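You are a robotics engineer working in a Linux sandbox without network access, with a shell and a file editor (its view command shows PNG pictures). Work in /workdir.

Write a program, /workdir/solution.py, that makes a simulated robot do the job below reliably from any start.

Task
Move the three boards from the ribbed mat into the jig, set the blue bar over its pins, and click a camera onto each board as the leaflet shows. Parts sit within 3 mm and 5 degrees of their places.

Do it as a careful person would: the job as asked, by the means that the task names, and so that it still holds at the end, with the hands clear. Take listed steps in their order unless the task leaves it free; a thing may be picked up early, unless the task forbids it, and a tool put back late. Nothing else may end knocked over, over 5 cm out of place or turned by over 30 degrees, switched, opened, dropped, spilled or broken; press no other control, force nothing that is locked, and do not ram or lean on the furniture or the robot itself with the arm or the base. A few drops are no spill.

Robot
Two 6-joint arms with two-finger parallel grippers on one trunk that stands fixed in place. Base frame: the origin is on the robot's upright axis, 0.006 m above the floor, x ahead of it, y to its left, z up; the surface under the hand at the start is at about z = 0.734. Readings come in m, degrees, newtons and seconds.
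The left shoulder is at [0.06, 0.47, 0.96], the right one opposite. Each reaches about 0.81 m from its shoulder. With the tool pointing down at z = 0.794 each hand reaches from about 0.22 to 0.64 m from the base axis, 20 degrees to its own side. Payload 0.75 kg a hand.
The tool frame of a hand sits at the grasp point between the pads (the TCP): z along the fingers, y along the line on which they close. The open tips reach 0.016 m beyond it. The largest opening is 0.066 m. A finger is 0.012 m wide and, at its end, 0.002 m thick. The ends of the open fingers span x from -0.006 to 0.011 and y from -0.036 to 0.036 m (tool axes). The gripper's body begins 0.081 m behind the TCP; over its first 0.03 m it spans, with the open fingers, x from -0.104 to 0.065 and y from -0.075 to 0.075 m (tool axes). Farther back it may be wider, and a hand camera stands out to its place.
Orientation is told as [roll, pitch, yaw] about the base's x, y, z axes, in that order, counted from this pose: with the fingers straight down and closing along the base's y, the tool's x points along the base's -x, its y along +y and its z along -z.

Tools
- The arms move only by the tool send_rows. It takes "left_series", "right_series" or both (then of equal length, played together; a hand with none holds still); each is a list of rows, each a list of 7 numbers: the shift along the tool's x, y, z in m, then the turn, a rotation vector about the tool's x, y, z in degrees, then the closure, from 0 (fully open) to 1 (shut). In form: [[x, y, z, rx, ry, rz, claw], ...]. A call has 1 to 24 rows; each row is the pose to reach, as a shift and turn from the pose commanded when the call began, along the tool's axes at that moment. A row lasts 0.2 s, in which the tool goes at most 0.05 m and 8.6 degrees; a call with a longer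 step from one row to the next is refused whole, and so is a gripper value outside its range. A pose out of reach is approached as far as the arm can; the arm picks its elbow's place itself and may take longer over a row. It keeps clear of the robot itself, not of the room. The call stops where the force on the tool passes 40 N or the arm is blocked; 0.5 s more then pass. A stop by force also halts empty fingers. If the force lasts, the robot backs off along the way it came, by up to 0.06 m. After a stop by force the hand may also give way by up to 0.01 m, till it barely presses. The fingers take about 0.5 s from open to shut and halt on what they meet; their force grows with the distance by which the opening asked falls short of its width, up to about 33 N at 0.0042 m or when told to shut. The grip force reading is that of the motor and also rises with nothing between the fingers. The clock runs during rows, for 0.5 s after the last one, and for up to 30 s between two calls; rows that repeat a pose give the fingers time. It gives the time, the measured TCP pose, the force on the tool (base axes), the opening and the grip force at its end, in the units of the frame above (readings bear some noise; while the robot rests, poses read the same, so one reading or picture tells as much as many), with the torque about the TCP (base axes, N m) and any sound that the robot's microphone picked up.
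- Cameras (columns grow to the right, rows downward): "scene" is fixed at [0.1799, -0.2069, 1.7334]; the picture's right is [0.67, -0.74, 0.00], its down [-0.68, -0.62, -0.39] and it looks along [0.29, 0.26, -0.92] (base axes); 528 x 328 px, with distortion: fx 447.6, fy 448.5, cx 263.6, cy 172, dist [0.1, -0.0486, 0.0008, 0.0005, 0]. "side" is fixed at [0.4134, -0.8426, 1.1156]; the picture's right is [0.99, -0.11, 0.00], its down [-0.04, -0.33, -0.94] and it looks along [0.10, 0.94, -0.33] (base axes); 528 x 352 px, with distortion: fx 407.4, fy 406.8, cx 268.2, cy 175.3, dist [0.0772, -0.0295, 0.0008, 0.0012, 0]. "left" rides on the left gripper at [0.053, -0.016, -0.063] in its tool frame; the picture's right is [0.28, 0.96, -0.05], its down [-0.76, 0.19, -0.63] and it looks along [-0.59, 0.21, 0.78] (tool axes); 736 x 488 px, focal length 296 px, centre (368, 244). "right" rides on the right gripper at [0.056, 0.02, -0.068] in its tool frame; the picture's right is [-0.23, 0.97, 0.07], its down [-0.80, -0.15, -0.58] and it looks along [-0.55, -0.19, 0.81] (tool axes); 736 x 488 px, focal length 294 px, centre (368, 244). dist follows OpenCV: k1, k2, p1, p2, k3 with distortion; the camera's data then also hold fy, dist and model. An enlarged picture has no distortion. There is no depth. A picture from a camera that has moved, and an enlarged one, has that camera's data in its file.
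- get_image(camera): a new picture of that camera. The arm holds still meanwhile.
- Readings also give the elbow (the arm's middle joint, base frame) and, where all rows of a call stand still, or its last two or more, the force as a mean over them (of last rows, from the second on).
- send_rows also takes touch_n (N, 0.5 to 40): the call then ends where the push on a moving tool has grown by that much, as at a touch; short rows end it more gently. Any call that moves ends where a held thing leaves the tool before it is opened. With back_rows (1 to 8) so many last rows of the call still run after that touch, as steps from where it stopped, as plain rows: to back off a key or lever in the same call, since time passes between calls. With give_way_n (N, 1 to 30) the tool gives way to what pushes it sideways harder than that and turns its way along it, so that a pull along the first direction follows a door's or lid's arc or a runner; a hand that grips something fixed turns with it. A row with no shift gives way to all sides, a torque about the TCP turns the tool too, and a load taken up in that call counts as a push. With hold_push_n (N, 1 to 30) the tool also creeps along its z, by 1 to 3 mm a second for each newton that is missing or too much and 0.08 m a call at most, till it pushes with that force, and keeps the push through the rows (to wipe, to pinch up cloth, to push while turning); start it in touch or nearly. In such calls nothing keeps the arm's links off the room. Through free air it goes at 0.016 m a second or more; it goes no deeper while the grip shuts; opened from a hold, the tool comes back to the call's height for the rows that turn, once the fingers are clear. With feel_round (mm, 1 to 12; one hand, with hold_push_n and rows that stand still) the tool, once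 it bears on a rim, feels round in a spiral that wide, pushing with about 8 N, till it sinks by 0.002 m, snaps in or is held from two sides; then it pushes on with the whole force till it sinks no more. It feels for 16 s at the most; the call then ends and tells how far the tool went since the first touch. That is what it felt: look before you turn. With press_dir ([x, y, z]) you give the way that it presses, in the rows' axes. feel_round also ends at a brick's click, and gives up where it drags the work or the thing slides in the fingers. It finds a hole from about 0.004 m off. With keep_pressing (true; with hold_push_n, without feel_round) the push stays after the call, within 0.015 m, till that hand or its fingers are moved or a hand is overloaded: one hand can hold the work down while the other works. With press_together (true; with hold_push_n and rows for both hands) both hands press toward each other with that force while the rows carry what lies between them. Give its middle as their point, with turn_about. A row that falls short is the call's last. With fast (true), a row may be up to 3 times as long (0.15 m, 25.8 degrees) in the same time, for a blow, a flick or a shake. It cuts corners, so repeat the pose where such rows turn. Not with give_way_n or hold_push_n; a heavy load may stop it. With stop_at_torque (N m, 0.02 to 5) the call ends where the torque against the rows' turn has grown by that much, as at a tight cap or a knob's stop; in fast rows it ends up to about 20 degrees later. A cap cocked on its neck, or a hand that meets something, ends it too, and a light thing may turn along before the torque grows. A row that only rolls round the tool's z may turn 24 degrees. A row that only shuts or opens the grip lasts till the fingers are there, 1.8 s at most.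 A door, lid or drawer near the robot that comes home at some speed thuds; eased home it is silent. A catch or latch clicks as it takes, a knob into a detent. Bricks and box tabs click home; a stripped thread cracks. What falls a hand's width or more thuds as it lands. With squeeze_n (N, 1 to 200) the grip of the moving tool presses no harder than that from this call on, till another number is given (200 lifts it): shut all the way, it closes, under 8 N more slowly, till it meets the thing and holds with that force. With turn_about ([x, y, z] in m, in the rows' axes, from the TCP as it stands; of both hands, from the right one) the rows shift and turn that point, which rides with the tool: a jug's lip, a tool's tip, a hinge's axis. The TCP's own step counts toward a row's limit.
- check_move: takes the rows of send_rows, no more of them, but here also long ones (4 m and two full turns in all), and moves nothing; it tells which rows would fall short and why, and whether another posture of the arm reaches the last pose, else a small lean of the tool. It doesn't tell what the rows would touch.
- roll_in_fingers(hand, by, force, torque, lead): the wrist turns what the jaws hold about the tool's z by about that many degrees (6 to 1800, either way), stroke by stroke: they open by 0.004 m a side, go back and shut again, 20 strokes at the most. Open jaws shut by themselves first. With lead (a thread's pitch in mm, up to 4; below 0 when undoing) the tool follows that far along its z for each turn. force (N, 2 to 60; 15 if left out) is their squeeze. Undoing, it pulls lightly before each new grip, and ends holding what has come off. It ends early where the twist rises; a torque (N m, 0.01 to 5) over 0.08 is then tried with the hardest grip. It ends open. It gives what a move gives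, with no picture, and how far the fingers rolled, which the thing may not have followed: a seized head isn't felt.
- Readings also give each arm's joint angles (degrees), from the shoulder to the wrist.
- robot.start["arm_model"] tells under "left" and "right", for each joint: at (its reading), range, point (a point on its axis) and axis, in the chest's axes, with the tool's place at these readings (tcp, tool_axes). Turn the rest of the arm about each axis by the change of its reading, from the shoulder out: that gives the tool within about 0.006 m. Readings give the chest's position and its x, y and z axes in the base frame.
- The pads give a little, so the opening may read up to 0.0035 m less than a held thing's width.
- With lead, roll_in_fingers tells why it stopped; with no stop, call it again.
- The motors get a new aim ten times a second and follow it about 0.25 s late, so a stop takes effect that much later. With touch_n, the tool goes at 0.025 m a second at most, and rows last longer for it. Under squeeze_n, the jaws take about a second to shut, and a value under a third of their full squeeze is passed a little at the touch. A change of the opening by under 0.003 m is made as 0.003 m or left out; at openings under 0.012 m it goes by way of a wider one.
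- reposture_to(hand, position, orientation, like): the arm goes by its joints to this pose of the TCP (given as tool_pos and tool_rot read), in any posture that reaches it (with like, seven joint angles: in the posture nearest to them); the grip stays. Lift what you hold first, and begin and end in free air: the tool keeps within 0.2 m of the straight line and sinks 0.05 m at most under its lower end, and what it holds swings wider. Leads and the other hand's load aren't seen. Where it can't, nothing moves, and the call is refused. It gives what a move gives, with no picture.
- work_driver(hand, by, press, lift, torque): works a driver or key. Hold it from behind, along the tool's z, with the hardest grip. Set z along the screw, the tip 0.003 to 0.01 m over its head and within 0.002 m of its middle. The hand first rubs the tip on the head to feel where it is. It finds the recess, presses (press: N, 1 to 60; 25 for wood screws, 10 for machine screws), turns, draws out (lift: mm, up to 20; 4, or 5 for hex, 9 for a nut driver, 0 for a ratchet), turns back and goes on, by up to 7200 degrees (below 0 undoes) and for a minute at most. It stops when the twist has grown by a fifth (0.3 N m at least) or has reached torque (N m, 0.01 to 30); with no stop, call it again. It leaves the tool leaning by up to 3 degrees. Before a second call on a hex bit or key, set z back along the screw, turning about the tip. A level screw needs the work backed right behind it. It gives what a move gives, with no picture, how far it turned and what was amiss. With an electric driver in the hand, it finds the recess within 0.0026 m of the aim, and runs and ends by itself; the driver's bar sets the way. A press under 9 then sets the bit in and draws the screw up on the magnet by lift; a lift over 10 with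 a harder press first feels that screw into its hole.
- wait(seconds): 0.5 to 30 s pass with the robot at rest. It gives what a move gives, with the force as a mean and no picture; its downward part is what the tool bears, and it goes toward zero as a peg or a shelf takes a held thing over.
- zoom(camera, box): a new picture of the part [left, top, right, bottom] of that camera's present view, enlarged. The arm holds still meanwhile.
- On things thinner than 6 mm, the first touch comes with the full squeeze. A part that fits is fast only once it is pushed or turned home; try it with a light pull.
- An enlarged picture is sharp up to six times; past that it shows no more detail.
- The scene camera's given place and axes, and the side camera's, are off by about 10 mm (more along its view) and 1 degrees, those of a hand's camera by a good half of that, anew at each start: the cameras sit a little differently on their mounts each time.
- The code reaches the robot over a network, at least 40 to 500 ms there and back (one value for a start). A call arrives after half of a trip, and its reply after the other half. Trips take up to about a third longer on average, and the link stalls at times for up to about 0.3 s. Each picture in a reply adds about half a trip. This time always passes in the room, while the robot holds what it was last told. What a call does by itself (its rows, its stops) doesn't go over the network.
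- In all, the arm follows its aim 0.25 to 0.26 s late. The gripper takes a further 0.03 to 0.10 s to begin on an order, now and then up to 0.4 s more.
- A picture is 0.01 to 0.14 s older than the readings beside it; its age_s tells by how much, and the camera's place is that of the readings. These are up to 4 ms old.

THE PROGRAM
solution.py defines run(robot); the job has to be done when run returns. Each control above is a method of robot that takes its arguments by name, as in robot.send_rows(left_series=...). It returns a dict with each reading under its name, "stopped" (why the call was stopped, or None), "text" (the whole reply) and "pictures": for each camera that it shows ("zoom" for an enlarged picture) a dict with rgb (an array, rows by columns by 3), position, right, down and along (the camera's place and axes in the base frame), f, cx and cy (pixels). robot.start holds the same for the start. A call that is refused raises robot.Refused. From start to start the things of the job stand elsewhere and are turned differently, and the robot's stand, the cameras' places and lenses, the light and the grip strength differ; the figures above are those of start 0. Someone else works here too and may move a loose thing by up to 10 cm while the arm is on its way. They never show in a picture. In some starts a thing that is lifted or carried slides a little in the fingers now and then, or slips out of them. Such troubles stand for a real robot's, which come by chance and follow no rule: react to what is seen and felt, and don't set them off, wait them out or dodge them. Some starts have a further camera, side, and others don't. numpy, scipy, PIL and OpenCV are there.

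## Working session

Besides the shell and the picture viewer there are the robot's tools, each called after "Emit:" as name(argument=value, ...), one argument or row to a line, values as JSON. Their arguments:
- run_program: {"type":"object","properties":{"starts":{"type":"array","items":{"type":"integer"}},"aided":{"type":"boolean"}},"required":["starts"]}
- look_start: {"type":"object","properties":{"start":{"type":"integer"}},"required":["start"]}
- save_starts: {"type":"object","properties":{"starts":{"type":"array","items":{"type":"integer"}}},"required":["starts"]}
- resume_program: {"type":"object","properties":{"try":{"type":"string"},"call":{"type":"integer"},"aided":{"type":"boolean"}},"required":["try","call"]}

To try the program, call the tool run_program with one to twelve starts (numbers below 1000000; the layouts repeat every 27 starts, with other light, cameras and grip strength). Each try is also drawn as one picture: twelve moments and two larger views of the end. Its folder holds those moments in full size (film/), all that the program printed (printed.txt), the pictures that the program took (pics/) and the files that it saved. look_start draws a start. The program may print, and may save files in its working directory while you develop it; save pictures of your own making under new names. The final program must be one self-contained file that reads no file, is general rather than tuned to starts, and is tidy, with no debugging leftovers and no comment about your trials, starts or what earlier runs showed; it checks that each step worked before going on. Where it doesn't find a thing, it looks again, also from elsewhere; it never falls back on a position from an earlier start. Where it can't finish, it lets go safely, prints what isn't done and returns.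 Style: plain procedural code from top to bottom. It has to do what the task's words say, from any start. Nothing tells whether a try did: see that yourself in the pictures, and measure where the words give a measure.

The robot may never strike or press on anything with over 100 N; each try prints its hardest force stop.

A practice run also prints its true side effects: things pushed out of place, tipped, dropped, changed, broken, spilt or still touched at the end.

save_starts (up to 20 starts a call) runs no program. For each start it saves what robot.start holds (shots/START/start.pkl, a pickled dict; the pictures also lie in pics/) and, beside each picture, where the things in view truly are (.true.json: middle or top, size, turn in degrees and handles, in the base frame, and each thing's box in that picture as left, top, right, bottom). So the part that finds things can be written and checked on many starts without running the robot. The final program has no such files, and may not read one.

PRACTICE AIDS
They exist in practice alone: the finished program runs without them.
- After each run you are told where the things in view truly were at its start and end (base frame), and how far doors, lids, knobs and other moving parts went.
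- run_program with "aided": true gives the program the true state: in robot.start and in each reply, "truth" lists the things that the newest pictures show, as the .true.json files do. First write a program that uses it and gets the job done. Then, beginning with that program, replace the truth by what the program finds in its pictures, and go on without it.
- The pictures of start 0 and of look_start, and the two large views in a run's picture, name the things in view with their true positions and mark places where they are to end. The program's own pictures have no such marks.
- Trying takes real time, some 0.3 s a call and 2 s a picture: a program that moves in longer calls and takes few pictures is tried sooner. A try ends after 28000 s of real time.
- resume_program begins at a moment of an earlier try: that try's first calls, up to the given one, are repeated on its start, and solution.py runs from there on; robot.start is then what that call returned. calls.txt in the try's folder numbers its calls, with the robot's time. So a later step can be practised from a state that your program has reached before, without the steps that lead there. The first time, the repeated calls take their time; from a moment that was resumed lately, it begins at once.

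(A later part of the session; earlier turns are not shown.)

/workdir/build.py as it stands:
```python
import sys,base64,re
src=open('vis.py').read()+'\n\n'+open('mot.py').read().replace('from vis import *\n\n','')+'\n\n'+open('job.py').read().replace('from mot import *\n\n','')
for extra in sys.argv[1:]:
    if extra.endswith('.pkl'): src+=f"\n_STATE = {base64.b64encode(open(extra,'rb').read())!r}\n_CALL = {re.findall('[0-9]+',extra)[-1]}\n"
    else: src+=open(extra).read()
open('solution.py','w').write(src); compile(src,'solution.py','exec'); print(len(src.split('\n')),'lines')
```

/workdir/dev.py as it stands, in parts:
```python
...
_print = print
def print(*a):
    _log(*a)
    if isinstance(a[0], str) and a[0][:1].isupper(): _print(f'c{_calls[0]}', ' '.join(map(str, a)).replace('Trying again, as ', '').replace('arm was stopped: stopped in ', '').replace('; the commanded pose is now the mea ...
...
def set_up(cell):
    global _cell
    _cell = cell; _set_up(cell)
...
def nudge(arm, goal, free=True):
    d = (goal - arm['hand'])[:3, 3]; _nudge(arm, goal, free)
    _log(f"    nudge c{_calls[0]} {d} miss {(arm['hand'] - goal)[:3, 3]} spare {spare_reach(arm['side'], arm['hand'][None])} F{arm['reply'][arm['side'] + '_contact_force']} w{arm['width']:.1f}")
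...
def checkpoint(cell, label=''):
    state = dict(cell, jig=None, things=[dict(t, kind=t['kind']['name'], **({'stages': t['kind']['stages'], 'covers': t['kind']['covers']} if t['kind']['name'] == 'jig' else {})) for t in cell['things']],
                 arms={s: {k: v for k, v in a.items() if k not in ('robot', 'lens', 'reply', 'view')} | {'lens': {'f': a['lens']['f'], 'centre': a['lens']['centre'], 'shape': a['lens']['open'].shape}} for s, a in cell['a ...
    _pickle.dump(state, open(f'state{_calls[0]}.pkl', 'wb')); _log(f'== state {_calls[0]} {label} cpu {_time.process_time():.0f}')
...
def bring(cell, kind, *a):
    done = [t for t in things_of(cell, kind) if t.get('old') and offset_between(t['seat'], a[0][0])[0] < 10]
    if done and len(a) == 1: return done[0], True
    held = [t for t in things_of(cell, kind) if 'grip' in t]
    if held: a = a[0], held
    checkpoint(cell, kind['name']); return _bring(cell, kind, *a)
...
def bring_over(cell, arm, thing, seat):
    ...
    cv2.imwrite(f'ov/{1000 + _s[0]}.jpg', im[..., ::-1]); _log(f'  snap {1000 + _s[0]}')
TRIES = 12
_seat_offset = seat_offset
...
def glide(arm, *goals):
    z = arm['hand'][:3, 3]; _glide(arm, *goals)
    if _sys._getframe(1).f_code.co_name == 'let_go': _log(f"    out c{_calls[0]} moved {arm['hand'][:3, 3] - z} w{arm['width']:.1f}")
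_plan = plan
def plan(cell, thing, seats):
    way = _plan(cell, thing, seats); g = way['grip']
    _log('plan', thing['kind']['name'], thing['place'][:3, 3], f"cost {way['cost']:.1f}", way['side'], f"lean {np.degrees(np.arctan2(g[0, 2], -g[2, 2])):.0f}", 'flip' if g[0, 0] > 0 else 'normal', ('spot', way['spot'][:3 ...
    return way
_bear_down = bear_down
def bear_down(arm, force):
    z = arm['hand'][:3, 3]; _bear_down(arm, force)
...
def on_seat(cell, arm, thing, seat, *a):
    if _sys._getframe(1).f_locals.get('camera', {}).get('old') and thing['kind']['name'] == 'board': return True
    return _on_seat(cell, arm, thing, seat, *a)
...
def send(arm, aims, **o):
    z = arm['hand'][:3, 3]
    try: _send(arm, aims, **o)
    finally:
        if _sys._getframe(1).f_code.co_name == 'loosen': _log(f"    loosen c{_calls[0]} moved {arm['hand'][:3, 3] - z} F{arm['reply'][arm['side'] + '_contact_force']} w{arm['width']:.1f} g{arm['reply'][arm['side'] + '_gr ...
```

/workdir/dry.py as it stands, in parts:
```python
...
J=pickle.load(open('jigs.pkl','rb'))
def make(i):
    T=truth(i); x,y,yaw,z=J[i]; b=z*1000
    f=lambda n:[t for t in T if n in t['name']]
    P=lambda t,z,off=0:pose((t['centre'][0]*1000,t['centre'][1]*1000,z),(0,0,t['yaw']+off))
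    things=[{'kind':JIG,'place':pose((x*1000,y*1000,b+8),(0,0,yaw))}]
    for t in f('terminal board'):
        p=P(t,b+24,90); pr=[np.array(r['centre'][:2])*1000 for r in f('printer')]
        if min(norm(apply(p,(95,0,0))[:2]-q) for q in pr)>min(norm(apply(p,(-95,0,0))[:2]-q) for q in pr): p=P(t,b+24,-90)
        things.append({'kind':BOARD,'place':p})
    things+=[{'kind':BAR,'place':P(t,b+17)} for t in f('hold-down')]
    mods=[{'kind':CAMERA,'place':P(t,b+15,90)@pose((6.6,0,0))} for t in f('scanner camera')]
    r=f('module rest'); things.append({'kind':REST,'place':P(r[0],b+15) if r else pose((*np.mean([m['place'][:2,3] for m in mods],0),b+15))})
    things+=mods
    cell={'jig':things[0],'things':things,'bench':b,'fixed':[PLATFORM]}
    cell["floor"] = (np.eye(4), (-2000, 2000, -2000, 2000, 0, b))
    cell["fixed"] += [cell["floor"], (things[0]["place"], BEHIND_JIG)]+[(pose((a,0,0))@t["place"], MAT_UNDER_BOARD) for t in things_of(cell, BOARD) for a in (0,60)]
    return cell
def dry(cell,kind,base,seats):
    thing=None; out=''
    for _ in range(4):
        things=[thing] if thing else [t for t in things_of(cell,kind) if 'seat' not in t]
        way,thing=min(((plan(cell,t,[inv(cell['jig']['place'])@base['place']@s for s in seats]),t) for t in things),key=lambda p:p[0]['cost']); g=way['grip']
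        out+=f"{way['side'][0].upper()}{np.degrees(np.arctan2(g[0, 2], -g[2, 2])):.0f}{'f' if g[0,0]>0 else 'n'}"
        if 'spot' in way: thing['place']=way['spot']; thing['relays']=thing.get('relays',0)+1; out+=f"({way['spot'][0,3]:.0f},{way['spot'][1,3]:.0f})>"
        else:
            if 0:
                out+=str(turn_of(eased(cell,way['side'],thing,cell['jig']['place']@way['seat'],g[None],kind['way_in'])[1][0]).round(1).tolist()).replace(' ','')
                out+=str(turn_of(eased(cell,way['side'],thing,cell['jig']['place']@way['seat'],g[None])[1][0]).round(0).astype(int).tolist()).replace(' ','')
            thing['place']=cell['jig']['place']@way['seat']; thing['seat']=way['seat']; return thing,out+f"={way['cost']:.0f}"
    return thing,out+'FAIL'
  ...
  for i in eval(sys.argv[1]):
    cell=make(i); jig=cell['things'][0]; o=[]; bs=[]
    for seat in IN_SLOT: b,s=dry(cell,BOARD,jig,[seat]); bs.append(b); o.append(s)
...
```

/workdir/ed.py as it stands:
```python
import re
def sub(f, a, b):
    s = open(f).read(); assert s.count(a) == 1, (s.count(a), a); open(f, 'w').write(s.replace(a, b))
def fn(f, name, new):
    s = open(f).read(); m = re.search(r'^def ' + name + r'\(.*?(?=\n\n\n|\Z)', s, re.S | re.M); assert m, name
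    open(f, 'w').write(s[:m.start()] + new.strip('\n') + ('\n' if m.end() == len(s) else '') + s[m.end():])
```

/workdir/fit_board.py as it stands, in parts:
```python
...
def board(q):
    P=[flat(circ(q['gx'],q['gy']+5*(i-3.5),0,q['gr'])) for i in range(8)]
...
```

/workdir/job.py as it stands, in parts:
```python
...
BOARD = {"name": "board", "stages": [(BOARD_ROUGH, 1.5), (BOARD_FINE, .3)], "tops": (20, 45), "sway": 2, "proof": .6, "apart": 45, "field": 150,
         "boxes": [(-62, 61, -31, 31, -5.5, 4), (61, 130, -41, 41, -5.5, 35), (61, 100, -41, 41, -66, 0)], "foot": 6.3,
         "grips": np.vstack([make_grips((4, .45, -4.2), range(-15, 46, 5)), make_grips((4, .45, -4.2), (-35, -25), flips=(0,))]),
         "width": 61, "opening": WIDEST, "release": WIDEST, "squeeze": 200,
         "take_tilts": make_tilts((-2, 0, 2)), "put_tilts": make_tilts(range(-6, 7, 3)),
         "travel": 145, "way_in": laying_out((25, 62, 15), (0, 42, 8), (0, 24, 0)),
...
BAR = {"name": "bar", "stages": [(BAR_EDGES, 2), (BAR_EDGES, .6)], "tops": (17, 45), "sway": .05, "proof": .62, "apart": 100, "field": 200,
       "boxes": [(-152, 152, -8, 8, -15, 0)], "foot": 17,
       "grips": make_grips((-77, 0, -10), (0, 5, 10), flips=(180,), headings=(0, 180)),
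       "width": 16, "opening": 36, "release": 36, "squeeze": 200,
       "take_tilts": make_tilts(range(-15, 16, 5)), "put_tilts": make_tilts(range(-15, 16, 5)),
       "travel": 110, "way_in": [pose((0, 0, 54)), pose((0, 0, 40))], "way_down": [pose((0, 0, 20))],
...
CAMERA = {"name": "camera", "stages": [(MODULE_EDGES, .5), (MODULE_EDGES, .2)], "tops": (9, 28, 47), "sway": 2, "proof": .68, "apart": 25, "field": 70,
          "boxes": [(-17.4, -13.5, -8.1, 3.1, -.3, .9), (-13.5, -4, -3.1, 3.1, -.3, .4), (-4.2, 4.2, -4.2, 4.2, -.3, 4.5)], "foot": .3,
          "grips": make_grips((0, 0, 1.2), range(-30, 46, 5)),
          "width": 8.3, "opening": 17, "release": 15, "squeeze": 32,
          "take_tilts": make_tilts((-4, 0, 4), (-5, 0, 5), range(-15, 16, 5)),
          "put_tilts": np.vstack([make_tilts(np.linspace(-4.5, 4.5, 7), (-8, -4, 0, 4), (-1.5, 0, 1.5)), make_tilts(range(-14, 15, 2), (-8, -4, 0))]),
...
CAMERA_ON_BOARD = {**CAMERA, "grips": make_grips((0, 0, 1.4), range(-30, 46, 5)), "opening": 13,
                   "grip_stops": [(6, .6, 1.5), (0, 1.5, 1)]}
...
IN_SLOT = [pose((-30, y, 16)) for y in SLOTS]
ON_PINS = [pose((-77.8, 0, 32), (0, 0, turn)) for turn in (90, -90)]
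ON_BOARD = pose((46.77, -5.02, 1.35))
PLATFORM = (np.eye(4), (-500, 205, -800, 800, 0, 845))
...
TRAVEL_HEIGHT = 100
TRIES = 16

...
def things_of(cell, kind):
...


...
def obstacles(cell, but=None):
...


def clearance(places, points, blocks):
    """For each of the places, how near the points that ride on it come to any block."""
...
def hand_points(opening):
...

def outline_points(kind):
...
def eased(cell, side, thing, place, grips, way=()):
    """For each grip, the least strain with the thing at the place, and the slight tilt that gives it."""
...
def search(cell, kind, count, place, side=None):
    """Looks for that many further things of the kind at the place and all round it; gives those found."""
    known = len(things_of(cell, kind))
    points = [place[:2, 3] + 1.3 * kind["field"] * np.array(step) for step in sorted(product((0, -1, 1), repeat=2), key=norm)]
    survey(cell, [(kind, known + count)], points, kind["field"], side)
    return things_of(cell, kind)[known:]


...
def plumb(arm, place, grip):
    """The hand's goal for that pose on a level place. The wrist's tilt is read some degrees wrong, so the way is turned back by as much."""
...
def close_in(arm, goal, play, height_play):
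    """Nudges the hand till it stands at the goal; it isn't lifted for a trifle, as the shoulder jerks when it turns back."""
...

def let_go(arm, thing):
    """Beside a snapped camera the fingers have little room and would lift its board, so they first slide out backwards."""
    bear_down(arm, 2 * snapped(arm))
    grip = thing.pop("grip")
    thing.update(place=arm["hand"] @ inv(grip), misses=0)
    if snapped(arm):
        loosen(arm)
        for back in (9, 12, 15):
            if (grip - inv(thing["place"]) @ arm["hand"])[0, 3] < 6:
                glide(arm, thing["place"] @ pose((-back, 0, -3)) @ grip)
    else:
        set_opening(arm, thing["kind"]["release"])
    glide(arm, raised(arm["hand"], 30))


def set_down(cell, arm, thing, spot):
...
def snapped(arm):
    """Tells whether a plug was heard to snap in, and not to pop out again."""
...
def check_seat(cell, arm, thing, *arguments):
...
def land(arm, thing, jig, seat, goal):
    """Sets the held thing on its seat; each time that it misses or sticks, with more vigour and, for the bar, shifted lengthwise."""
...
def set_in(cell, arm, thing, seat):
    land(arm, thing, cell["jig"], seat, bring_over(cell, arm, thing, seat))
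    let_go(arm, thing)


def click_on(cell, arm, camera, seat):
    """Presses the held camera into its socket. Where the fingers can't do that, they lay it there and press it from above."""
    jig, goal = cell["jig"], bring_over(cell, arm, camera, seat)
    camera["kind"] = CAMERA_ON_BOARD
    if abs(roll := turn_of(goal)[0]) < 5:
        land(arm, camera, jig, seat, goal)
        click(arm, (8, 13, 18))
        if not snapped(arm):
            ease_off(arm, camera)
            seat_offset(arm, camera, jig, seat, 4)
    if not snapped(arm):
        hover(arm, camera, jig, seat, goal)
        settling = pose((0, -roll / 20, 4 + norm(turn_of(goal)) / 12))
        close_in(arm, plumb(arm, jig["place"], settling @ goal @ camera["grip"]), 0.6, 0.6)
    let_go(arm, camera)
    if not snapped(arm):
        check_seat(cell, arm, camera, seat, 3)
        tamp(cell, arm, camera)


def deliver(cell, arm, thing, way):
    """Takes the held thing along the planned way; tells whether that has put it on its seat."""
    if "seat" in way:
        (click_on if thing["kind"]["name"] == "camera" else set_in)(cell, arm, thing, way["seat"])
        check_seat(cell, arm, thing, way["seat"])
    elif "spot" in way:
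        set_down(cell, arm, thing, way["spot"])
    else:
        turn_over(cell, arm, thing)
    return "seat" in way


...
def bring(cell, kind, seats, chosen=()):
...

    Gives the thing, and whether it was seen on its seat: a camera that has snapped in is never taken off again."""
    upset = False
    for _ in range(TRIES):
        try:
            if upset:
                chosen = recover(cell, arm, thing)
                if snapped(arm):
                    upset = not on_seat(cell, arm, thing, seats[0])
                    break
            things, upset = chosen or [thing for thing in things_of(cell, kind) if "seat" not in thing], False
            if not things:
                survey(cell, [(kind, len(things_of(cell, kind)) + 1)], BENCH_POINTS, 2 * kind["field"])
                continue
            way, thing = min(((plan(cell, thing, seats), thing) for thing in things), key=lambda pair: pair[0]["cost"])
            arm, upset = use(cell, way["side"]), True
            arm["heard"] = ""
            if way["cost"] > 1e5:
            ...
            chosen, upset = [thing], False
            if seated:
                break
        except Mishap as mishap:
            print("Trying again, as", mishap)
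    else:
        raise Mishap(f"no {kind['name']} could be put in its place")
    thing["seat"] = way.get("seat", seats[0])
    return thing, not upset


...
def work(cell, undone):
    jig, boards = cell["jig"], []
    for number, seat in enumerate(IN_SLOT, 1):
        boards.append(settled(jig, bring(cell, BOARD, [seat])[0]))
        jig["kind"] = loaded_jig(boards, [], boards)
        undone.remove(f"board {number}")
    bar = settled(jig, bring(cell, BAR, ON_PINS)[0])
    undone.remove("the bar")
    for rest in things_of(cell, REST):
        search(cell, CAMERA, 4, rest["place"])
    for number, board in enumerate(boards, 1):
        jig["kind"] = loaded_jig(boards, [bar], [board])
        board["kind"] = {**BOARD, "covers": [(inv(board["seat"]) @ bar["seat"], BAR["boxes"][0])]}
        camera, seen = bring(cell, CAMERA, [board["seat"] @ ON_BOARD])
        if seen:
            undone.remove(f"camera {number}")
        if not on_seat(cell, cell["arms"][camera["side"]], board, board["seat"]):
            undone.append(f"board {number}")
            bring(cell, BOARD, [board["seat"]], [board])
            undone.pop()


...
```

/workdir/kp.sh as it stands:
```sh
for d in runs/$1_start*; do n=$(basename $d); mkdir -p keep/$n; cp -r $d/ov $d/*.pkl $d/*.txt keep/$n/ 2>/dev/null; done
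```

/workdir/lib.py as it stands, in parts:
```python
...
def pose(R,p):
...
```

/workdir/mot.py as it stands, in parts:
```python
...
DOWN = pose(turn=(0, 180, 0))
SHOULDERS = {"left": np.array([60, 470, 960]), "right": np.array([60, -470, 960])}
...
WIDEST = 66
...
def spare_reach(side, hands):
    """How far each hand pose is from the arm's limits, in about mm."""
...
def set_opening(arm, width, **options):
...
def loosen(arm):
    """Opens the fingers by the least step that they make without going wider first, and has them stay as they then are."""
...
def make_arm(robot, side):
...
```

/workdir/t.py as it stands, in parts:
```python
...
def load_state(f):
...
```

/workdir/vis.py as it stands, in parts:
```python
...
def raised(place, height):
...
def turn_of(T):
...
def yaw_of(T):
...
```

View /workdir/v/a.png

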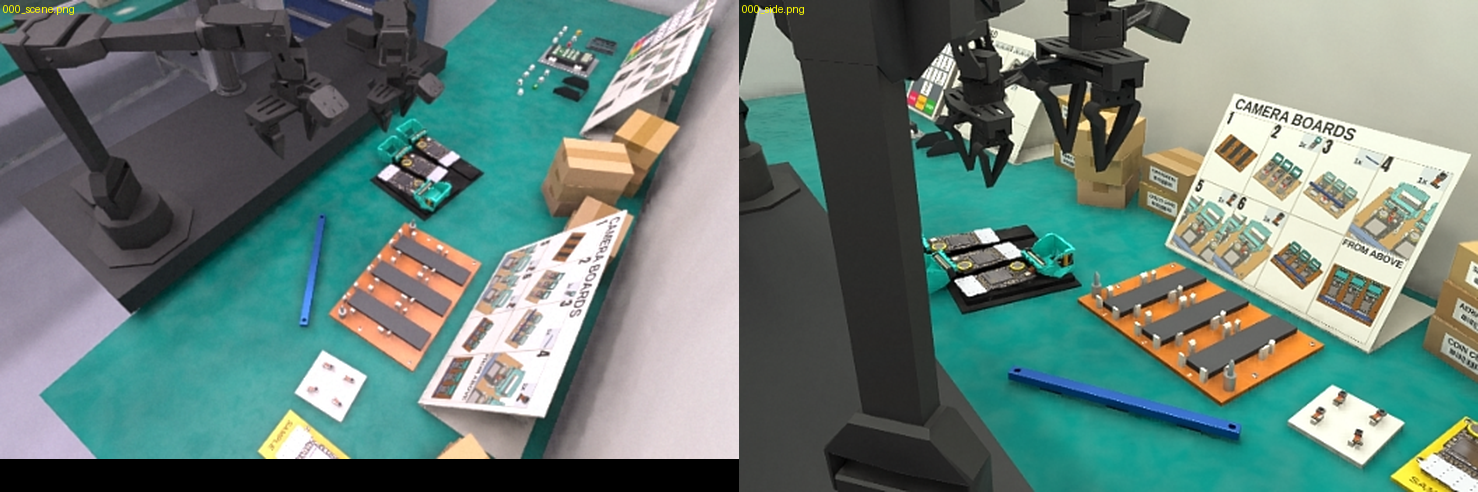

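```bash
cd /workdir && python - <<'E'
from ed import *
fn('job.py','let_go','''
def let_go(arm, thing):
    """On a board the fingers have little room beside a camera; from a snapped one they slide out backwards, or they would lift the board."""
    bear_down(arm, 2 * snapped(arm))
    grip = thing.pop("grip")
    thing.update(place=arm["hand"] @ inv(grip), misses=0)
    if thing["kind"] is CAMERA_ON_BOARD:
        loosen(arm)
    else:
        set_opening(arm, thing["kind"]["release"])
    for back in (9, 12, 15):
        if snapped(arm) and (grip - inv(thing["place"]) @ arm["hand"])[0, 3] < 6:
            glide(arm, thing["place"] @ pose((-back, 0, -3)) @ grip)
    glide(arm, raised(arm["hand"], 30))
''')
sub('job.py','''        settling = pose((0, -roll / 20, 4 + norm(turn_of(goal)) / 12))
        close_in(arm, plumb(arm, jig["place"], settling @ goal @ camera["grip"]), 0.6, 0.6)
''','''        hand = plumb(arm, jig["place"], pose((0, -roll / 24, 1)) @ goal @ camera["grip"])
        close_in(arm, raised(hand, 3.5), 0.6, 0.6)
        nudge(arm, hand, free=False)
''')
sub('job.py','TRIES = 16','TRIES = 30')
sub('dev.py','TRIES = 12','TRIES = 20')
sub('dev.py',"""    return way
_bear_down""","""    if way['cost'] > 1e5: checkpoint(cell, 'unreachable'); raise SystemError
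    return way
_bear_down""") if 0 else None
E
grep -n "def bring(" -A 40 job.py | head -5; cat > x_setup.py <<'E'


def _run(robot):
    cell = {"arms": {side: make_arm(robot, side) for side in SHOULDERS}, "things": [], "bench": 740.0, "fixed": [PLATFORM]}
    set_up(cell); checkpoint(cell, 'setup')
    for t in cell['things']: _print(t['kind']['name'], t['place'][:3, 3], turn_of(t['place']))
    for f, b in cell['fixed']: _print(f[:3, 3], round(yaw_of(f)), b)
E
python build.py dev.py x_setup.py
```

```text
684:def bring(cell, kind, seats, chosen=()):
685-    """Brings the handiest thing of the kind to one of the seats, by way of the bench if no one grip suits both ends.
686-
687-    Gives the thing, and whether it was seen on its seat: a camera that has snapped in is never taken off again."""
688-    upset = False
1530 lines
```

Emit:
resume_program(
  try="084_start116",
  call=0,
)

```text
refused: call: 1 to 127 in that try
```

```bash
cd /workdir && python - <<'E'
from ed import *
sub('x_setup.py','''def _run(robot):
''','''def _run(robot):
    if 'left' not in robot.start.get('pictures', {}): robot.start = dict(robot.wait(seconds=.5), pictures={s: robot.get_image(camera=s)['pictures'][s] for s in SHOULDERS})
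''')
E
python build.py dev.py x_setup.py
```

```text
1531 lines
```

Emit:
resume_program(
  try="084_start116",
  call=1,
)

```text
start 116: the program ran to its end; ended at 50 s after 27 calls; force stops 0; side effects: none; picture: runs/088_start116/film.png
truly, at the start (base frame, m): terminal board middle [0.383, 0.241, 0.757], turned 82.0 degrees; terminal board middle [0.39, 0.158, 0.757], turned 90.0 degrees; terminal board middle [0.372, 0.079, 0.757], turned -91.0 degrees; hold-down bar middle [0.372, -0.268, 0.745], turned -55.0 degrees; scanner camera module middle [0.558, -0.425, 0.754], turned -81.0 degrees; scanner camera module middle [0.566, -0.475, 0.754], turned -66.0 degrees; scanner camera module middle [0.607, -0.419, 0.754], turned -80.0 degrees; scanner camera module middle [0.617, -0.465, 0.754], turned -97.0 degrees; third receipt printer middle [0.466, 0.076, 0.769], turned to 0.0 degrees (shut 0.0, open 40.0); second receipt printer middle [0.294, 0.159, 0.761], turned to -12.9 degrees (shut 0.0, open 40.0); ribbed foam mat middle [0.41, 0.152, 0.744], turned -97.0 degrees; first receipt printer middle [0.288, 0.255, 0.761], turned to -12.9 degrees (shut 0.0, open 40.0)
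truly, at the end (base frame, m): terminal board middle [0.383, 0.241, 0.757], turned 82.0 degrees; terminal board middle [0.39, 0.158, 0.757], turned 90.0 degrees; terminal board middle [0.372, 0.079, 0.757], turned -91.0 degrees; hold-down bar middle [0.372, -0.268, 0.745], turned -55.0 degrees; scanner camera module middle [0.558, -0.425, 0.754], turned -81.0 degrees; scanner camera module middle [0.566, -0.475, 0.754], turned -66.0 degrees; scanner camera module middle [0.607, -0.419, 0.754], turned -80.0 degrees; scanner camera module middle [0.617, -0.465, 0.754], turned -97.0 degrees; first receipt printer middle [0.288, 0.255, 0.761], turned to -12.9 degrees (shut 0.0, open 40.0); second receipt printer middle [0.294, 0.159, 0.761], turned to -12.9 degrees (shut 0.0, open 40.0); third receipt printer middle [0.466, 0.076, 0.769], turned to 0.0 degrees (shut 0.0, open 40.0); ribbed foam mat middle [0.41, 0.152, 0.744], turned -97.0 degrees
truly, parts that move: third receipt printer turns from 0 (shut) to 40 (open) degrees: 0 at the start, 0 to 0 on the way, 0 at the end; second receipt printer turns from 0 (shut) to 40 (open) degrees: -12.9 at the start, -12.9 to -12.9 on the way, -12.9 at the end; first receipt printer turns from 0 (shut) to 40 (open) degrees: -12.9 at the start, -12.9 to -12.9 on the way, -12.9 at the end
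board [360.1  64.2 768.9] [-3.1  2.2 -0.9]
board [370.7 226.3 759.4] [  2.8   3.  172.3]
board [378.4 144.1 763.6] [  -2.4   -4.1 -179.2]
jig [ 573.5 -174.1  743.5] [-0.   1.2  5.7]
bar [ 370.9 -268.5  752.7] [  0.3  -0.1 126.9]
module rest [ 588.3 -438.1  741.1] [ -1.    0.9 -79. ]
[0. 0. 0.] 0 (-500, 205, -800, 800, 0, 845)
[0. 0. 0.] 0 (-2000, 2000, -2000, 2000, 0, np.float64(738.1867444288009))
[ 573.5 -174.1  743.5] 6 (160, 600, -900, 900, 0, 300)
[360.1  64.2 768.9] -1 (-80, 80, -50, 50, -20, -6)
[420.1  64.2 768.9] -1 (-80, 80, -50, 50, -20, -6)
[370.7 226.3 759.4] 172 (-80, 80, -50, 50, -20, -6)
[430.7 226.3 759.4] 172 (-80, 80, -50, 50, -20, -6)
[378.4 144.1 763.6] -179 (-80, 80, -50, 50, -20, -6)
[438.4 144.1 763.6] -179 (-80, 80, -50, 50, -20, -6)
real 40 cpu 13
```

```bash
cd /workdir && sh kp.sh 088; ls keep/088_start116 runs/088_start116; cat > t3.py <<'E'
from t import *
import glob,time
cell=load_state(glob.glob('keep/088_start116/state*.pkl')[0])
for b in things_of(cell,BOARD):
    print(b['place'][:3,3],round(yaw_of(b['place'])))
    for side in SHOULDERS:
        c=eased(cell,side,b,b['place'],BOARD['grips'])[0]; k=c.argmin(); g=BOARD['grips'][k]
        H=(b['place']@g)[None]
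        print('   ',side,round(c.min(),1),round(np.degrees(np.arctan2(g[0, 2], -g[2, 2]))),g[0,0]>0,'plat',clearance(H,hand_points(66),[PLATFORM]),'reach',spare_reach(side,H))
    t=time.time()
    for s in IN_SLOT:
        w=plan(cell,b,[s]); print('   plan',round(w['cost'],1),w['side'],'spot' in w, round(time.time()-t))
E
python t3.py
```

```text
keep/088_start116:
calls.txt
log.txt
moves.pkl
ov
printed.txt
state27.pkl

runs/088_start116:
calls.txt
film
film.png
log.txt
moves.pkl
ov
pics
printed.txt
solution.py
state27.pkl
[360.1  64.2 768.9] -1
    left 0.1 0 True plat [57.] reach [53.9]
    right 2.1 30 False plat [61.7] reach [11.9]
   plan 6.3 right False 1
   plan 5.6 right False 1
   plan 8.0 right False 2
[370.7 226.3 759.4] 172
    left 0.2 0 True plat [95.5] reach [60.3]
    right 485165195.6 0 False plat [57.] reach [-171.6]
   plan 189389.9 left False 1
   plan 485165197.1 left False 1
   plan 485165197.0 left False 2
[378.4 144.1 763.6] -179
    left 0.1 0 True plat [100.] reach [68.3]
    right 133608.3 -35 False plat [22.2] reach [-52.8]
   plan 189555.3 left False 1
   plan 3240329.6 right False 1
   plan 1179114.6 right False 2
```

```bash
cd /workdir && cat > t3.py <<'E'
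from t import *
import job,glob,time
cell=load_state(glob.glob('keep/088_start116/state*.pkl')[0])
def fs(th):
  def free_spots(cell, thing):
    kind = thing["kind"]
    spots = np.array([pose((x, y, cell["bench"] + kind["foot"]), (0, 0, yaw))
                      for x in range(250, 480, 20) for y in range(-300, 301, 25) for yaw in range(0, 360, 15)])
    blocks = [block for block in obstacles(cell, thing) if block is not cell["floor"]]
    room = np.min([clearance(spots @ pose((ahead, 0, 0)), outline_points(kind) * (1, 1, 0) - (0, 0, 50), blocks)
                   for ahead in (0, kind["way_down"][0][0, 3] * 0.6)], axis=0)
    free = room >= min(th, room.max())
    elbow_room = clearance(spots[free] @ DOWN, hand_points(WIDEST), [PLATFORM])
    job.last=(spots[free],room[free])
    return spots[free], np.exp((30 - room[free]) / 8) + 4 * np.exp(-elbow_room / 35)
  return free_spots
for th in 15,8,0,-10:
  job.free_spots=fs(th)
  for b in things_of(cell,BOARD)[1:]:
    for s in IN_SLOT[1:]:
        w=plan(cell,b,[s])
        print(th,len(job.last[0]),'plan',round(w['cost'],1),w['side'], *((w['spot'][:3,3],round(yaw_of(w['spot'])),job.last[1][abs(job.last[0]-w['spot']).sum((1,2)).argmin()].round()) if 'spot' in w else ()))
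E
python t3.py
```

```text
15 7 plan 485165197.1 left
15 7 plan 485165197.0 left
15 7 plan 3240329.6 right
15 7 plan 1179114.6 right
8 22 plan 34.1 left [290.  -50.  744.5] -45 8.0
8 22 plan 32.4 left [290.  -50.  744.5] -45 8.0
8 22 plan 34.2 left [290.  -50.  744.5] -45 8.0
8 22 plan 32.4 left [290.  -50.  744.5] -45 8.0
0 63 plan 30.7 left [370.  -75.  744.5] -75 5.0
0 63 plan 30.8 left [370.  -75.  744.5] -75 5.0
0 60 plan 34.2 left [290.  -50.  744.5] -45 8.0
0 60 plan 32.4 left [290.  -50.  744.5] -45 8.0
-10 1005 plan 30.7 left [370.  -75.  744.5] -75 5.0
-10 1005 plan 30.8 left [370.  -75.  744.5] -75 5.0
-10 993 plan 34.2 left [290.  -50.  744.5] -45 8.0
-10 993 plan 32.4 left [290.  -50.  744.5] -45 8.0
```

```bash
cd /workdir && cat > t3.py <<'E'
from t import *
import job,glob,time
cell=load_state(glob.glob('keep/088_start116/state*.pkl')[0])
def fs(th,back,dx,dy,da):
  def free_spots(cell, thing):
    kind = thing["kind"]
    turns=np.array([pose((0,0,cell["bench"] + kind["foot"]),(0,0,yaw)) for yaw in range(0,360,da)])
    spots = np.vstack([pose((x, y, 0))@turns for x in range(250, 480, dx) for y in range(-300, 301, dy)])
    blocks = [block if block[1]!=PLATFORM[1] else (pose((-back,0,0)),PLATFORM[1]) for block in obstacles(cell, thing) if block is not cell["floor"]]
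    room = np.min([clearance(spots @ pose((ahead, 0, 0)), outline_points(kind) * (1, 1, 0) - (0, 0, 50), blocks)
                   for ahead in (0, kind["way_down"][0][0, 3] * 0.6)], axis=0)
    free = room >= min(th, room.max())
    elbow_room = clearance(spots[free] @ DOWN, hand_points(WIDEST), [PLATFORM])
    job.last=(spots[free],room[free])
    return spots[free], np.exp((30 - room[free]) / 8) + 4 * np.exp(-elbow_room / 35)
  return free_spots
for a in (0,20,20,25,15),(0,0,10,15,10),(0,20,10,15,10),(0,0,15,15,15):
  job.free_spots=fs(*a)
  for b in things_of(cell,BOARD)[1:2]:
    for s in IN_SLOT[1:]:
        t=time.time(); w=plan(cell,b,[s])
        print(a,len(job.last[0]),'plan',round(w['cost'],1),w['side'], *((w['spot'][:3,3],round(yaw_of(w['spot'])),job.last[1][abs(job.last[0]-w['spot']).sum((1,2)).argmin()].round()) if 'spot' in w else ()),round(time.time()-t,1))
E
python t3.py
```

```text
(0, 20, 20, 25, 15) 113 plan 21.4 left [270.  -50.  744.5] -30 16.0 0.6
(0, 20, 20, 25, 15) 113 plan 20.3 left [270.  -50.  744.5] -30 16.0 0.6
(0, 0, 10, 15, 10) 359 plan 17.6 left [310.  -75.  744.5] -50 14.0 2.7
(0, 0, 10, 15, 10) 359 plan 17.5 left [310.  -75.  744.5] -50 14.0 2.4
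(0, 20, 10, 15, 10) 565 plan 17.6 left [310.  -75.  744.5] -50 14.0 2.5
(0, 20, 10, 15, 10) 565 plan 17.5 left [310.  -75.  744.5] -50 14.0 2.7
(0, 0, 15, 15, 15) 158 plan 30.7 left [370.  -75.  744.5] -75 5.0 1.0
(0, 0, 15, 15, 15) 158 plan 30.8 left [370.  -75.  744.5] -75 5.0 1.0
```

```bash
cd /workdir && python - <<'E'
from ed import *
fn('job.py','free_spots','''
def free_spots(cell, thing):
    """Some thousand places on the bare bench for the thing, and how cramped each is."""
    kind = thing["kind"]
    turns = np.array([pose((0, 0, cell["bench"] + kind["foot"]), (0, 0, yaw)) for yaw in range(0, 360, 10)])
    spots = np.vstack([pose((x, y, 0)) @ turns for x in range(250, 480, 10) for y in range(-300, 301, 15)])
    blocks = [block for block in obstacles(cell, thing) if block is not cell["floor"]]
    room = np.min([clearance(spots @ pose((ahead, 0, 0)), outline_points(kind) * (1, 1, 0) - (0, 0, 50), blocks)
                   for ahead in (0, kind["way_down"][0][0, 3] * 0.6)], axis=0)
    free = np.random.default_rng(0).permutation(np.flatnonzero(room >= min(0, room.max())))[:4000]
    elbow_room = clearance(spots[free] @ DOWN, hand_points(WIDEST), [PLATFORM])
    return spots[free], np.exp((30 - room[free]) / 8) + 4 * np.exp(-elbow_room / 35)
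''')
sub('dry.py',"cell=make(i); jig","cell=make(i, len(sys.argv) > 2); jig")
sub('dry.py',"def make(i):","def make(i, noise=False):")
sub('dry.py',"    things+=mods\n","""    things+=mods
    if noise:
        e = np.random.default_rng(i + 100 * int(sys.argv[2])).uniform(-15, 15, (2, 2))
        for t in things: t['place'] = pose((*e[int(t['kind'] is BOARD)] * (1 if t['kind'] is BOARD else .3), 0)) @ t['place']
""")
sub('dry.py',"""{way['spot'][1,3]:.0f})>""","""{way['spot'][1,3]:.0f}):{way['cost']:.0f}>""")
E
(timeout 3000 python dry.py 'range(0,27,2)' 1 > v/dry_a.txt &) ; timeout 570 python dry.py 'range(1,27,2)' 1 > v/dry_b.txt; cat v/dry_a.txt v/dry_b.txt | sed 's/([-0-9,]*)//g'
```

```text
0 L15f:16>R35f=10 L10f:10>R25f=3 L15f:10>R20f=3 |R10f=1| R45f=13 R45f=6 R20f=3
2 L5n:14>R20f=4 L-10f:13>R5f=2 L-15n:14>R-10n=2 |R10f=1| R35f=4 R20f=2 R10f=2
4 L10f=1 L35f=6 L25f:15>R10f=6 |L10f=1| R15f:5>L25f=1 R15f:14>L40f=10 R25f=4
6 L15f:8>R15f=1 L-35n:8>R15f=2 L10f:8>R0n=2 |R-5n=1| R25f=1 R20f=1 R5n=7
8 R25f=5 L10f:15>R5f=1 L25f:15>R10f=1 |R-10n=1| R25f=2 R20f=2 R25f=4
10 R-25n:7>R10f=1 L-0f:10>R-10n=1 L10f:9>R0n=2 |R10f=17| R20f=2 R20f=2 R15f=2
12 L-25n:16>R20f=4 L10f:9>R-5n=2 L-5n:11>R-15n=2 |R10f=1| R30f=2 R20f=1 R20f=1
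14 L15f:8>R10f=1 L10f:8>R10f=1 L10f:8>R10f=1 |R5f=1| R15f=2 R20f=3 R20f=4
1 L25f=4 L5f:13>R35f=6 L-15n:10>R15f=3 |R-10n=1| R5f:10>L40f=6 R45f=9 R30f=3
3 L20f=4 L-5f:18>R35f=11 L-15n:10>R15f=3 |R10f=1| R15f:8>L35f=4 R45f=14 R25f=2
5 L10f=2 L35f=6 L15f:8>R15f=1 |R-10n=1| R15f:6>L25f=1 R45f=11 R20f=3
7 L15f:12>R20f=5 L15f:9>R10f=1 L15f:9>R10f=1 |R-10n=1| R40f=4 R20f=2 R15f=2
9 L5f:9>R25f=4 L-5f:7>R-5n=1 L-0f:7>R-5n=1 |R-0f=3| R35f=3 R20f=2 R30f=3
11 L15f=2 L15f:8>R15f=2 L15f:8>R10f=2 |R-5n=3| R15f:6>L30f=2 R25f=1 R20f=1
13 L15f=2 L35f=11 L10f:8>R20f=3 |R-10n=1| R-15n:6>L30f=2 R40f=25 R30f=2
15 L15f=2 L35f=10 L10f:14>R30f=8 |L10f=1| R-15n:6>L30f=2 R15f:23>L45f=19 R10f:11>R40f=6
```

```bash
cd /workdir && python - <<'E'
from ed import *
sub('job.py','''    land(arm, thing, cell["jig"], seat, bring_over(cell, arm, thing, seat))
    let_go(arm, thing)
''','''    land(arm, thing, cell["jig"], seat, bring_over(cell, arm, thing, seat))
    let_go(arm, thing)
    check_seat(cell, arm, thing, seat)
''')
sub('job.py','''        check_seat(cell, arm, thing, way["seat"])
''','')
sub('job.py','''    """Brings the handiest thing of the kind to one of the seats, by way of the bench if no one grip suits both ends.

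    Gives the thing, and whether it was seen on its seat: a camera that has snapped in is never taken off again."""''',
'''    """Brings the handiest thing of the kind to one of the seats, by way of the bench if no one grip suits both ends; gives that thing."""''')
sub('job.py','''                    upset = not on_seat(cell, arm, thing, seats[0])
''','')
sub('job.py','''    return thing, not upset''','''    return thing''')
sub('job.py','bring(cell, BOARD, [seat])[0]','bring(cell, BOARD, [seat])')
sub('job.py','bring(cell, BAR, ON_PINS)[0]','bring(cell, BAR, ON_PINS)')
sub('job.py','''        camera, seen = bring(cell, CAMERA, [board["seat"] @ ON_BOARD])
        if seen:
            undone.remove(f"camera {number}")
        if not on_seat(cell, cell["arms"][camera["side"]], board, board["seat"]):
            undone.append(f"board {number}")
            bring(cell, BOARD, [board["seat"]], [board])
            undone.pop()
''','''        camera = bring(cell, CAMERA, [board["seat"] @ ON_BOARD])
        arm = cell["arms"][camera["side"]]
        if not on_seat(cell, arm, board, board["seat"]):
            undone.append(f"board {number}")
            arm = cell["arms"][bring(cell, BOARD, [board["seat"]], [board])["side"]]
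            undone.pop()
        if on_seat(cell, arm, camera, camera["seat"]):
            undone.remove(f"camera {number}")
''')
sub('dev.py',"return done[0], True","return done[0]")
sub('dev.py'," and thing['kind']['name'] == 'board': return True",": return True")
sub('dev.py',"""moved {arm['hand'][:3, 3] - z} w{arm['width']:.1f}")
_plan""","""moved {arm['hand'][:3, 3] - z} F{arm['reply'][arm['side'] + '_contact_force']} w{arm['width']:.1f} g{arm['reply'][arm['side'] + '_grasp_force']}")
_plan""")
E
sleep 200; cat v/dry_a.txt | sed 's/([-0-9,]*)//g' | tail -n +9; pkill -f dry.py; python build.py dev.py
```

```text
16 L20f=2 L10f:8>R15f=2 L-10n:9>R10f=2 |R-10n=1| R15f:7>L35f=3 R15f=4 R15f=4
18 L-15n:11>R25f=4 L0n:9>R5f=2 L0n:8>R-5n=1 |R10f=1| R30f=5 R15f=2 R10f=4
1521 lines
```

Emit:
run_program(
  starts=[134,108,143,159,150],
)

```text
start 134: the program ran to its end; ended at 968 s after 458 calls; force stops 0; side effects: none; picture: runs/089_start134/film.png
truly, at the start (base frame, m): terminal board middle [0.376, 0.375, 0.76], turned 92.0 degrees; terminal board middle [0.395, 0.284, 0.76], turned 99.0 degrees; terminal board middle [0.419, 0.162, 0.76], turned 111.0 degrees; hold-down bar middle [0.406, -0.052, 0.749], turned -87.0 degrees; scanner camera module middle [0.478, -0.277, 0.758], turned -85.0 degrees; scanner camera module middle [0.497, -0.324, 0.758], turned -74.0 degrees; scanner camera module middle [0.531, -0.26, 0.758], turned -81.0 degrees; scanner camera module middle [0.546, -0.307, 0.758], turned -72.0 degrees; third receipt printer middle [0.329, 0.128, 0.765], turned to -12.8 degrees (shut 0.0, open 40.0); second receipt printer middle [0.3, 0.27, 0.765], turned to -12.9 degrees (shut 0.0, open 40.0); module rest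 middle [0.514, -0.291, 0.748], turned -71.0 degrees; ribbed foam mat middle [0.422, 0.278, 0.747], turned -81.0 degrees; first receipt printer middle [0.28, 0.373, 0.765], turned to -12.8 degrees (shut 0.0, open 40.0)
truly, at the end (base frame, m): terminal board middle [0.544, 0.085, 0.764], turned -86.0 degrees; terminal board middle [0.556, -0.098, 0.764], turned -86.0 degrees; terminal board middle [0.55, -0.006, 0.764], turned -87.0 degrees; hold-down bar middle [0.503, -0.01, 0.774], turned -86.0 degrees; scanner camera module middle [0.584, 0.081, 0.768], turned -86.0 degrees; scanner camera module middle [0.596, -0.103, 0.768], turned -86.0 degrees; scanner camera module middle [0.59, -0.011, 0.768], turned -85.0 degrees; scanner camera module middle [0.546, -0.307, 0.758], turned -72.0 degrees; ribbed foam mat middle [0.423, 0.278, 0.747], turned -81.0 degrees; module rest middle [0.514, -0.291, 0.748], turned -71.0 degrees
truly, parts that move: third receipt printer turns from 0 (shut) to 40 (open) degrees: -12.8 at the start, -85 to 3.4 on the way, -0 at the end; second receipt printer turns from 0 (shut) to 40 (open) degrees: -12.9 at the start, -85 to 0.3 on the way, -0 at the end; first receipt printer turns from 0 (shut) to 40 (open) degrees: -12.8 at the start, -85 to -0 on the way, -0 at the end
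c458 Done.
real 784 cpu 175

start 108: the program ran to its end; ended at 963 s after 448 calls; force stops 0; side effects: none; picture: runs/089_start108/film.png
truly, at the start (base frame, m): terminal board middle [0.418, 0.369, 0.754], turned 130.0 degrees; terminal board middle [0.481, 0.261, 0.754], turned -63.0 degrees; terminal board middle [0.5, 0.171, 0.754], turned -72.0 degrees; hold-down bar middle [0.375, -0.146, 0.743], turned 93.0 degrees; scanner camera module middle [0.503, -0.333, 0.752], turned -68.0 degrees; scanner camera module middle [0.519, -0.378, 0.752], turned -57.0 degrees; scanner camera module middle [0.551, -0.315, 0.752], turned -69.0 degrees; scanner camera module middle [0.567, -0.36, 0.752], turned 95.0 degrees; first receipt printer middle [0.343, 0.309, 0.759], turned to -12.9 degrees (shut 0.0, open 40.0); ribbed foam mat middle [0.49, 0.283, 0.741], turned -63.0 degrees; module rest middle [0.535, -0.344, 0.742], turned -70.0 degrees; third receipt printer middle [0.59, 0.2, 0.766], turned to 0.0 degrees (shut 0.0, open 40.0)
truly, at the end (base frame, m): terminal board middle [0.549, -0.004, 0.758], turned -77.0 degrees; terminal board middle [0.589, -0.183, 0.758], turned -77.0 degrees; terminal board middle [0.569, -0.094, 0.758], turned -77.0 degrees; hold-down bar middle [0.522, -0.103, 0.768], turned 103.0 degrees; scanner camera module middle [0.503, -0.333, 0.752], turned -68.0 degrees; scanner camera module middle [0.589, -0.002, 0.762], turned -75.0 degrees; scanner camera module middle [0.609, -0.092, 0.762], turned -77.0 degrees; scanner camera module middle [0.629, -0.182, 0.762], turned -77.0 degrees; module rest middle [0.535, -0.344, 0.742], turned -70.0 degrees; ribbed foam mat middle [0.489, 0.283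, 0.741], turned -63.0 degrees; carton of foam pads middle [0.716, 0.436, 0.872], turned -120.0 degrees; carton of dome sheets middle [0.717, 0.44, 0.817], turned -115.0 degrees
truly, parts that move: first receipt printer turns from 0 (shut) to 40 (open) degrees: -12.9 at the start, -85 to 1 on the way, -0 at the end; third receipt printer turns from 0 (shut) to 40 (open) degrees: 0 at the start, -85 to 1.1 on the way, -0 at the end; second receipt printer turns from 0 (shut) to 40 (open) degrees: 0 at the start, -85 to 1.5 on the way, -0 at the end
c448 Done.
real 730 cpu 133

start 143: the program ran to its end; ended at 1255 s after 648 calls; force stops 0; side effects: none; picture: runs/089_start143/film.png
truly, at the start (base frame, m): terminal board middle [0.383, 0.241, 0.757], turned 82.0 degrees; terminal board middle [0.39, 0.158, 0.757], turned 90.0 degrees; terminal board middle [0.372, 0.079, 0.757], turned -91.0 degrees; hold-down bar middle [0.372, -0.268, 0.745], turned -55.0 degrees; scanner camera module middle [0.558, -0.425, 0.754], turned -81.0 degrees; scanner camera module middle [0.566, -0.475, 0.754], turned -66.0 degrees; scanner camera module middle [0.607, -0.419, 0.754], turned -80.0 degrees; scanner camera module middle [0.617, -0.465, 0.754], turned -97.0 degrees; second receipt printer middle [0.294, 0.159, 0.761], turned to -12.9 degrees (shut 0.0, open 40.0); third receipt printer middle [0.466, 0.076, 0.769], turned to 0.0 degrees (shut 0.0, open 40.0); ribbed foam mat middle [0.41, 0.152, 0.744], turned -97.0 degrees; first receipt printer middle [0.288, 0.255, 0.761], turned to -12.9 degrees (shut 0.0, open 40.0); module rest middle [0.585, -0.445, 0.744], turned -81.0 degrees
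truly, at the end (base frame, m): terminal board middle [0.547, -0.178, 0.761], turned -86.0 degrees; terminal board middle [0.553, -0.27, 0.761], turned -86.0 degrees; terminal board middle [0.541, -0.086, 0.761], turned -87.0 degrees; hold-down bar middle [0.499, -0.18, 0.77], turned -86.0 degrees; scanner camera module middle [0.558, -0.425, 0.754], turned -81.0 degrees; scanner camera module middle [0.587, -0.182, 0.765], turned -85.0 degrees; scanner camera module middle [0.593, -0.274, 0.765], turned -86.0 degrees; scanner camera module middle [0.581, -0.091, 0.765], turned -87.0 degrees; module rest middle [0.585, -0.445, 0.744], turned -81.0 degrees; ribbed foam mat middle [0.412, 0.152, 0.744], turned -98.0 degrees
truly, parts that move: second receipt printer turns from 0 (shut) to 40 (open) degrees: -12.9 at the start, -85 to 2.5 on the way, -0 at the end; third receipt printer turns from 0 (shut) to 40 (open) degrees: 0 at the start, -85 to 0 on the way, -0 at the end; first receipt printer turns from 0 (shut) to 40 (open) degrees: -12.9 at the start, -85 to 2.3 on the way, -0 at the end
c84 the left row 18 (left hand): the held thing left the tool
c183 the left row 10 (left hand): the held thing left the tool
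c233 the right row 18 (right hand): the held thing left the tool
c414 the right row 4 (right hand): the held thing left the tool
c483 the camera is not seen on its seat
c648 Done.
real 908 cpu 132

start 159: the program ran to its end; ended at 1266 s after 554 calls; force stops 0; side effects: none; picture: runs/089_start159/film.png
truly, at the start (base frame, m): terminal board middle [0.527, 0.359, 0.752], turned 95.0 degrees; terminal board middle [0.563, 0.25, 0.752], turned 99.0 degrees; terminal board middle [0.544, 0.154, 0.752], turned -71.0 degrees; hold-down bar middle [0.38, -0.06, 0.741], turned -93.0 degrees; scanner camera module middle [0.461, -0.276, 0.75], turned -137.0 degrees; scanner camera module middle [0.422, -0.308, 0.75], turned -141.0 degrees; scanner camera module middle [0.495, -0.311, 0.75], turned 38.0 degrees; scanner camera module middle [0.456, -0.347, 0.75], turned -153.0 degrees; module rest middle [0.459, -0.31, 0.74], turned -138.0 degrees; second receipt printer middle [0.468, 0.236, 0.757], turned to -12.9 degrees (shut 0.0, open 40.0); first receipt printer middle [0.431, 0.351, 0.757], turned to -12.9 degrees (shut 0.0, open 40.0); third receipt printer middle [0.633, 0.184, 0.764], turned to 0.0 degrees (shut 0.0, open 40.0); ribbed foam mat middle [0.584, 0.256, 0.739], turned -86.0 degrees
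truly, at the end (base frame, m): terminal board middle [0.568, -0.08, 0.756], turned -86.0 degrees; terminal board middle [0.575, -0.171, 0.756], turned -86.0 degrees; terminal board middle [0.561, 0.012, 0.756], turned -85.0 degrees; hold-down bar middle [0.521, -0.084, 0.766], turned -85.0 degrees; scanner camera module middle [0.602, 0.008, 0.76], turned -85.0 degrees; scanner camera module middle [0.608, -0.085, 0.76], turned -85.0 degrees; scanner camera module middle [0.495, -0.311, 0.75], turned 38.0 degrees; scanner camera module middle [0.616, -0.176, 0.76], turned -85.0 degrees; module rest middle [0.459, -0.31, 0.74], turned -138.0 degrees
truly, parts that move: second receipt printer turns from 0 (shut) to 40 (open) degrees: -12.9 at the start, -85 to 0.4 on the way, -0 at the end; first receipt printer turns from 0 (shut) to 40 (open) degrees: -12.9 at the start, -85 to 0.3 on the way, -0 at the end; third receipt printer turns from 0 (shut) to 40 (open) degrees: 0 at the start, -85 to 0 on the way, -0 at the end
c76 the board is not seen on its seat
c306 the bar was not seen where it was expected
c554 Done.
real 923 cpu 161

start 150: the program ran to its end; ended at 1172 s after 474 calls; force stops 0; side effects: none; picture: runs/089_start150/film.png
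truly, at the start (base frame, m): terminal board middle [0.469, 0.46, 0.768], turned 101.0 degrees; terminal board middle [0.478, 0.382, 0.768], turned 101.0 degrees; terminal board middle [0.511, 0.27, 0.768], turned 93.0 degrees; hold-down bar middle [0.341, -0.012, 0.757], turned -106.0 degrees; scanner camera module middle [0.455, -0.2, 0.766], turned 97.0 degrees; scanner camera module middle [0.455, -0.253, 0.766], turned -81.0 degrees; scanner camera module middle [0.51, -0.203, 0.766], turned 83.0 degrees; scanner camera module middle [0.505, -0.252, 0.766], turned -98.0 degrees; third receipt printer middle [0.415, 0.267, 0.773], turned to -12.9 degrees (shut 0.0, open 40.0); second receipt printer middle [0.383, 0.365, 0.773], turned to -12.9 degrees (shut 0.0, open 40.0); ribbed foam mat middle [0.518, 0.379, 0.755], turned -83.0 degrees; first receipt printer middle [0.374, 0.443, 0.773], turned to -12.9 degrees (shut 0.0, open 40.0); module rest middle [0.479, -0.226, 0.756], turned -95.0 degrees; carton of card readers middle [0.83, 0.337, 0.831], turned -95.0 degrees
truly, at the end (base frame, m): terminal board middle [0.569, 0.002, 0.772], turned -90.0 degrees; terminal board middle [0.567, 0.095, 0.772], turned -89.0 degrees; terminal board middle [0.57, -0.09, 0.772], turned -89.0 degrees; hold-down bar middle [0.521, 0.001, 0.782], turned -89.0 degrees; scanner camera module middle [0.61, -0.097, 0.776], turned -90.0 degrees; scanner camera module middle [0.609, -0.005, 0.776], turned -85.0 degrees; scanner camera module middle [0.51, -0.203, 0.766], turned 83.0 degrees; scanner camera module middle [0.607, 0.088, 0.776], turned -90.0 degrees; ribbed foam mat middle [0.519, 0.379, 0.755], turned -82.0 degrees; module rest middle [0.479, -0.226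, 0.756], turned -95.0 degrees
truly, parts that move: third receipt printer turns from 0 (shut) to 40 (open) degrees: -12.9 at the start, -85 to 0.1 on the way, -0 at the end; second receipt printer turns from 0 (shut) to 40 (open) degrees: -12.9 at the start, -85 to -0 on the way, -0 at the end; first receipt printer turns from 0 (shut) to 40 (open) degrees: -12.9 at the start, -85 to -0 on the way, -0 at the end
c366 the camera is not seen on its seat
c474 Done.
real 886 cpu 177
```

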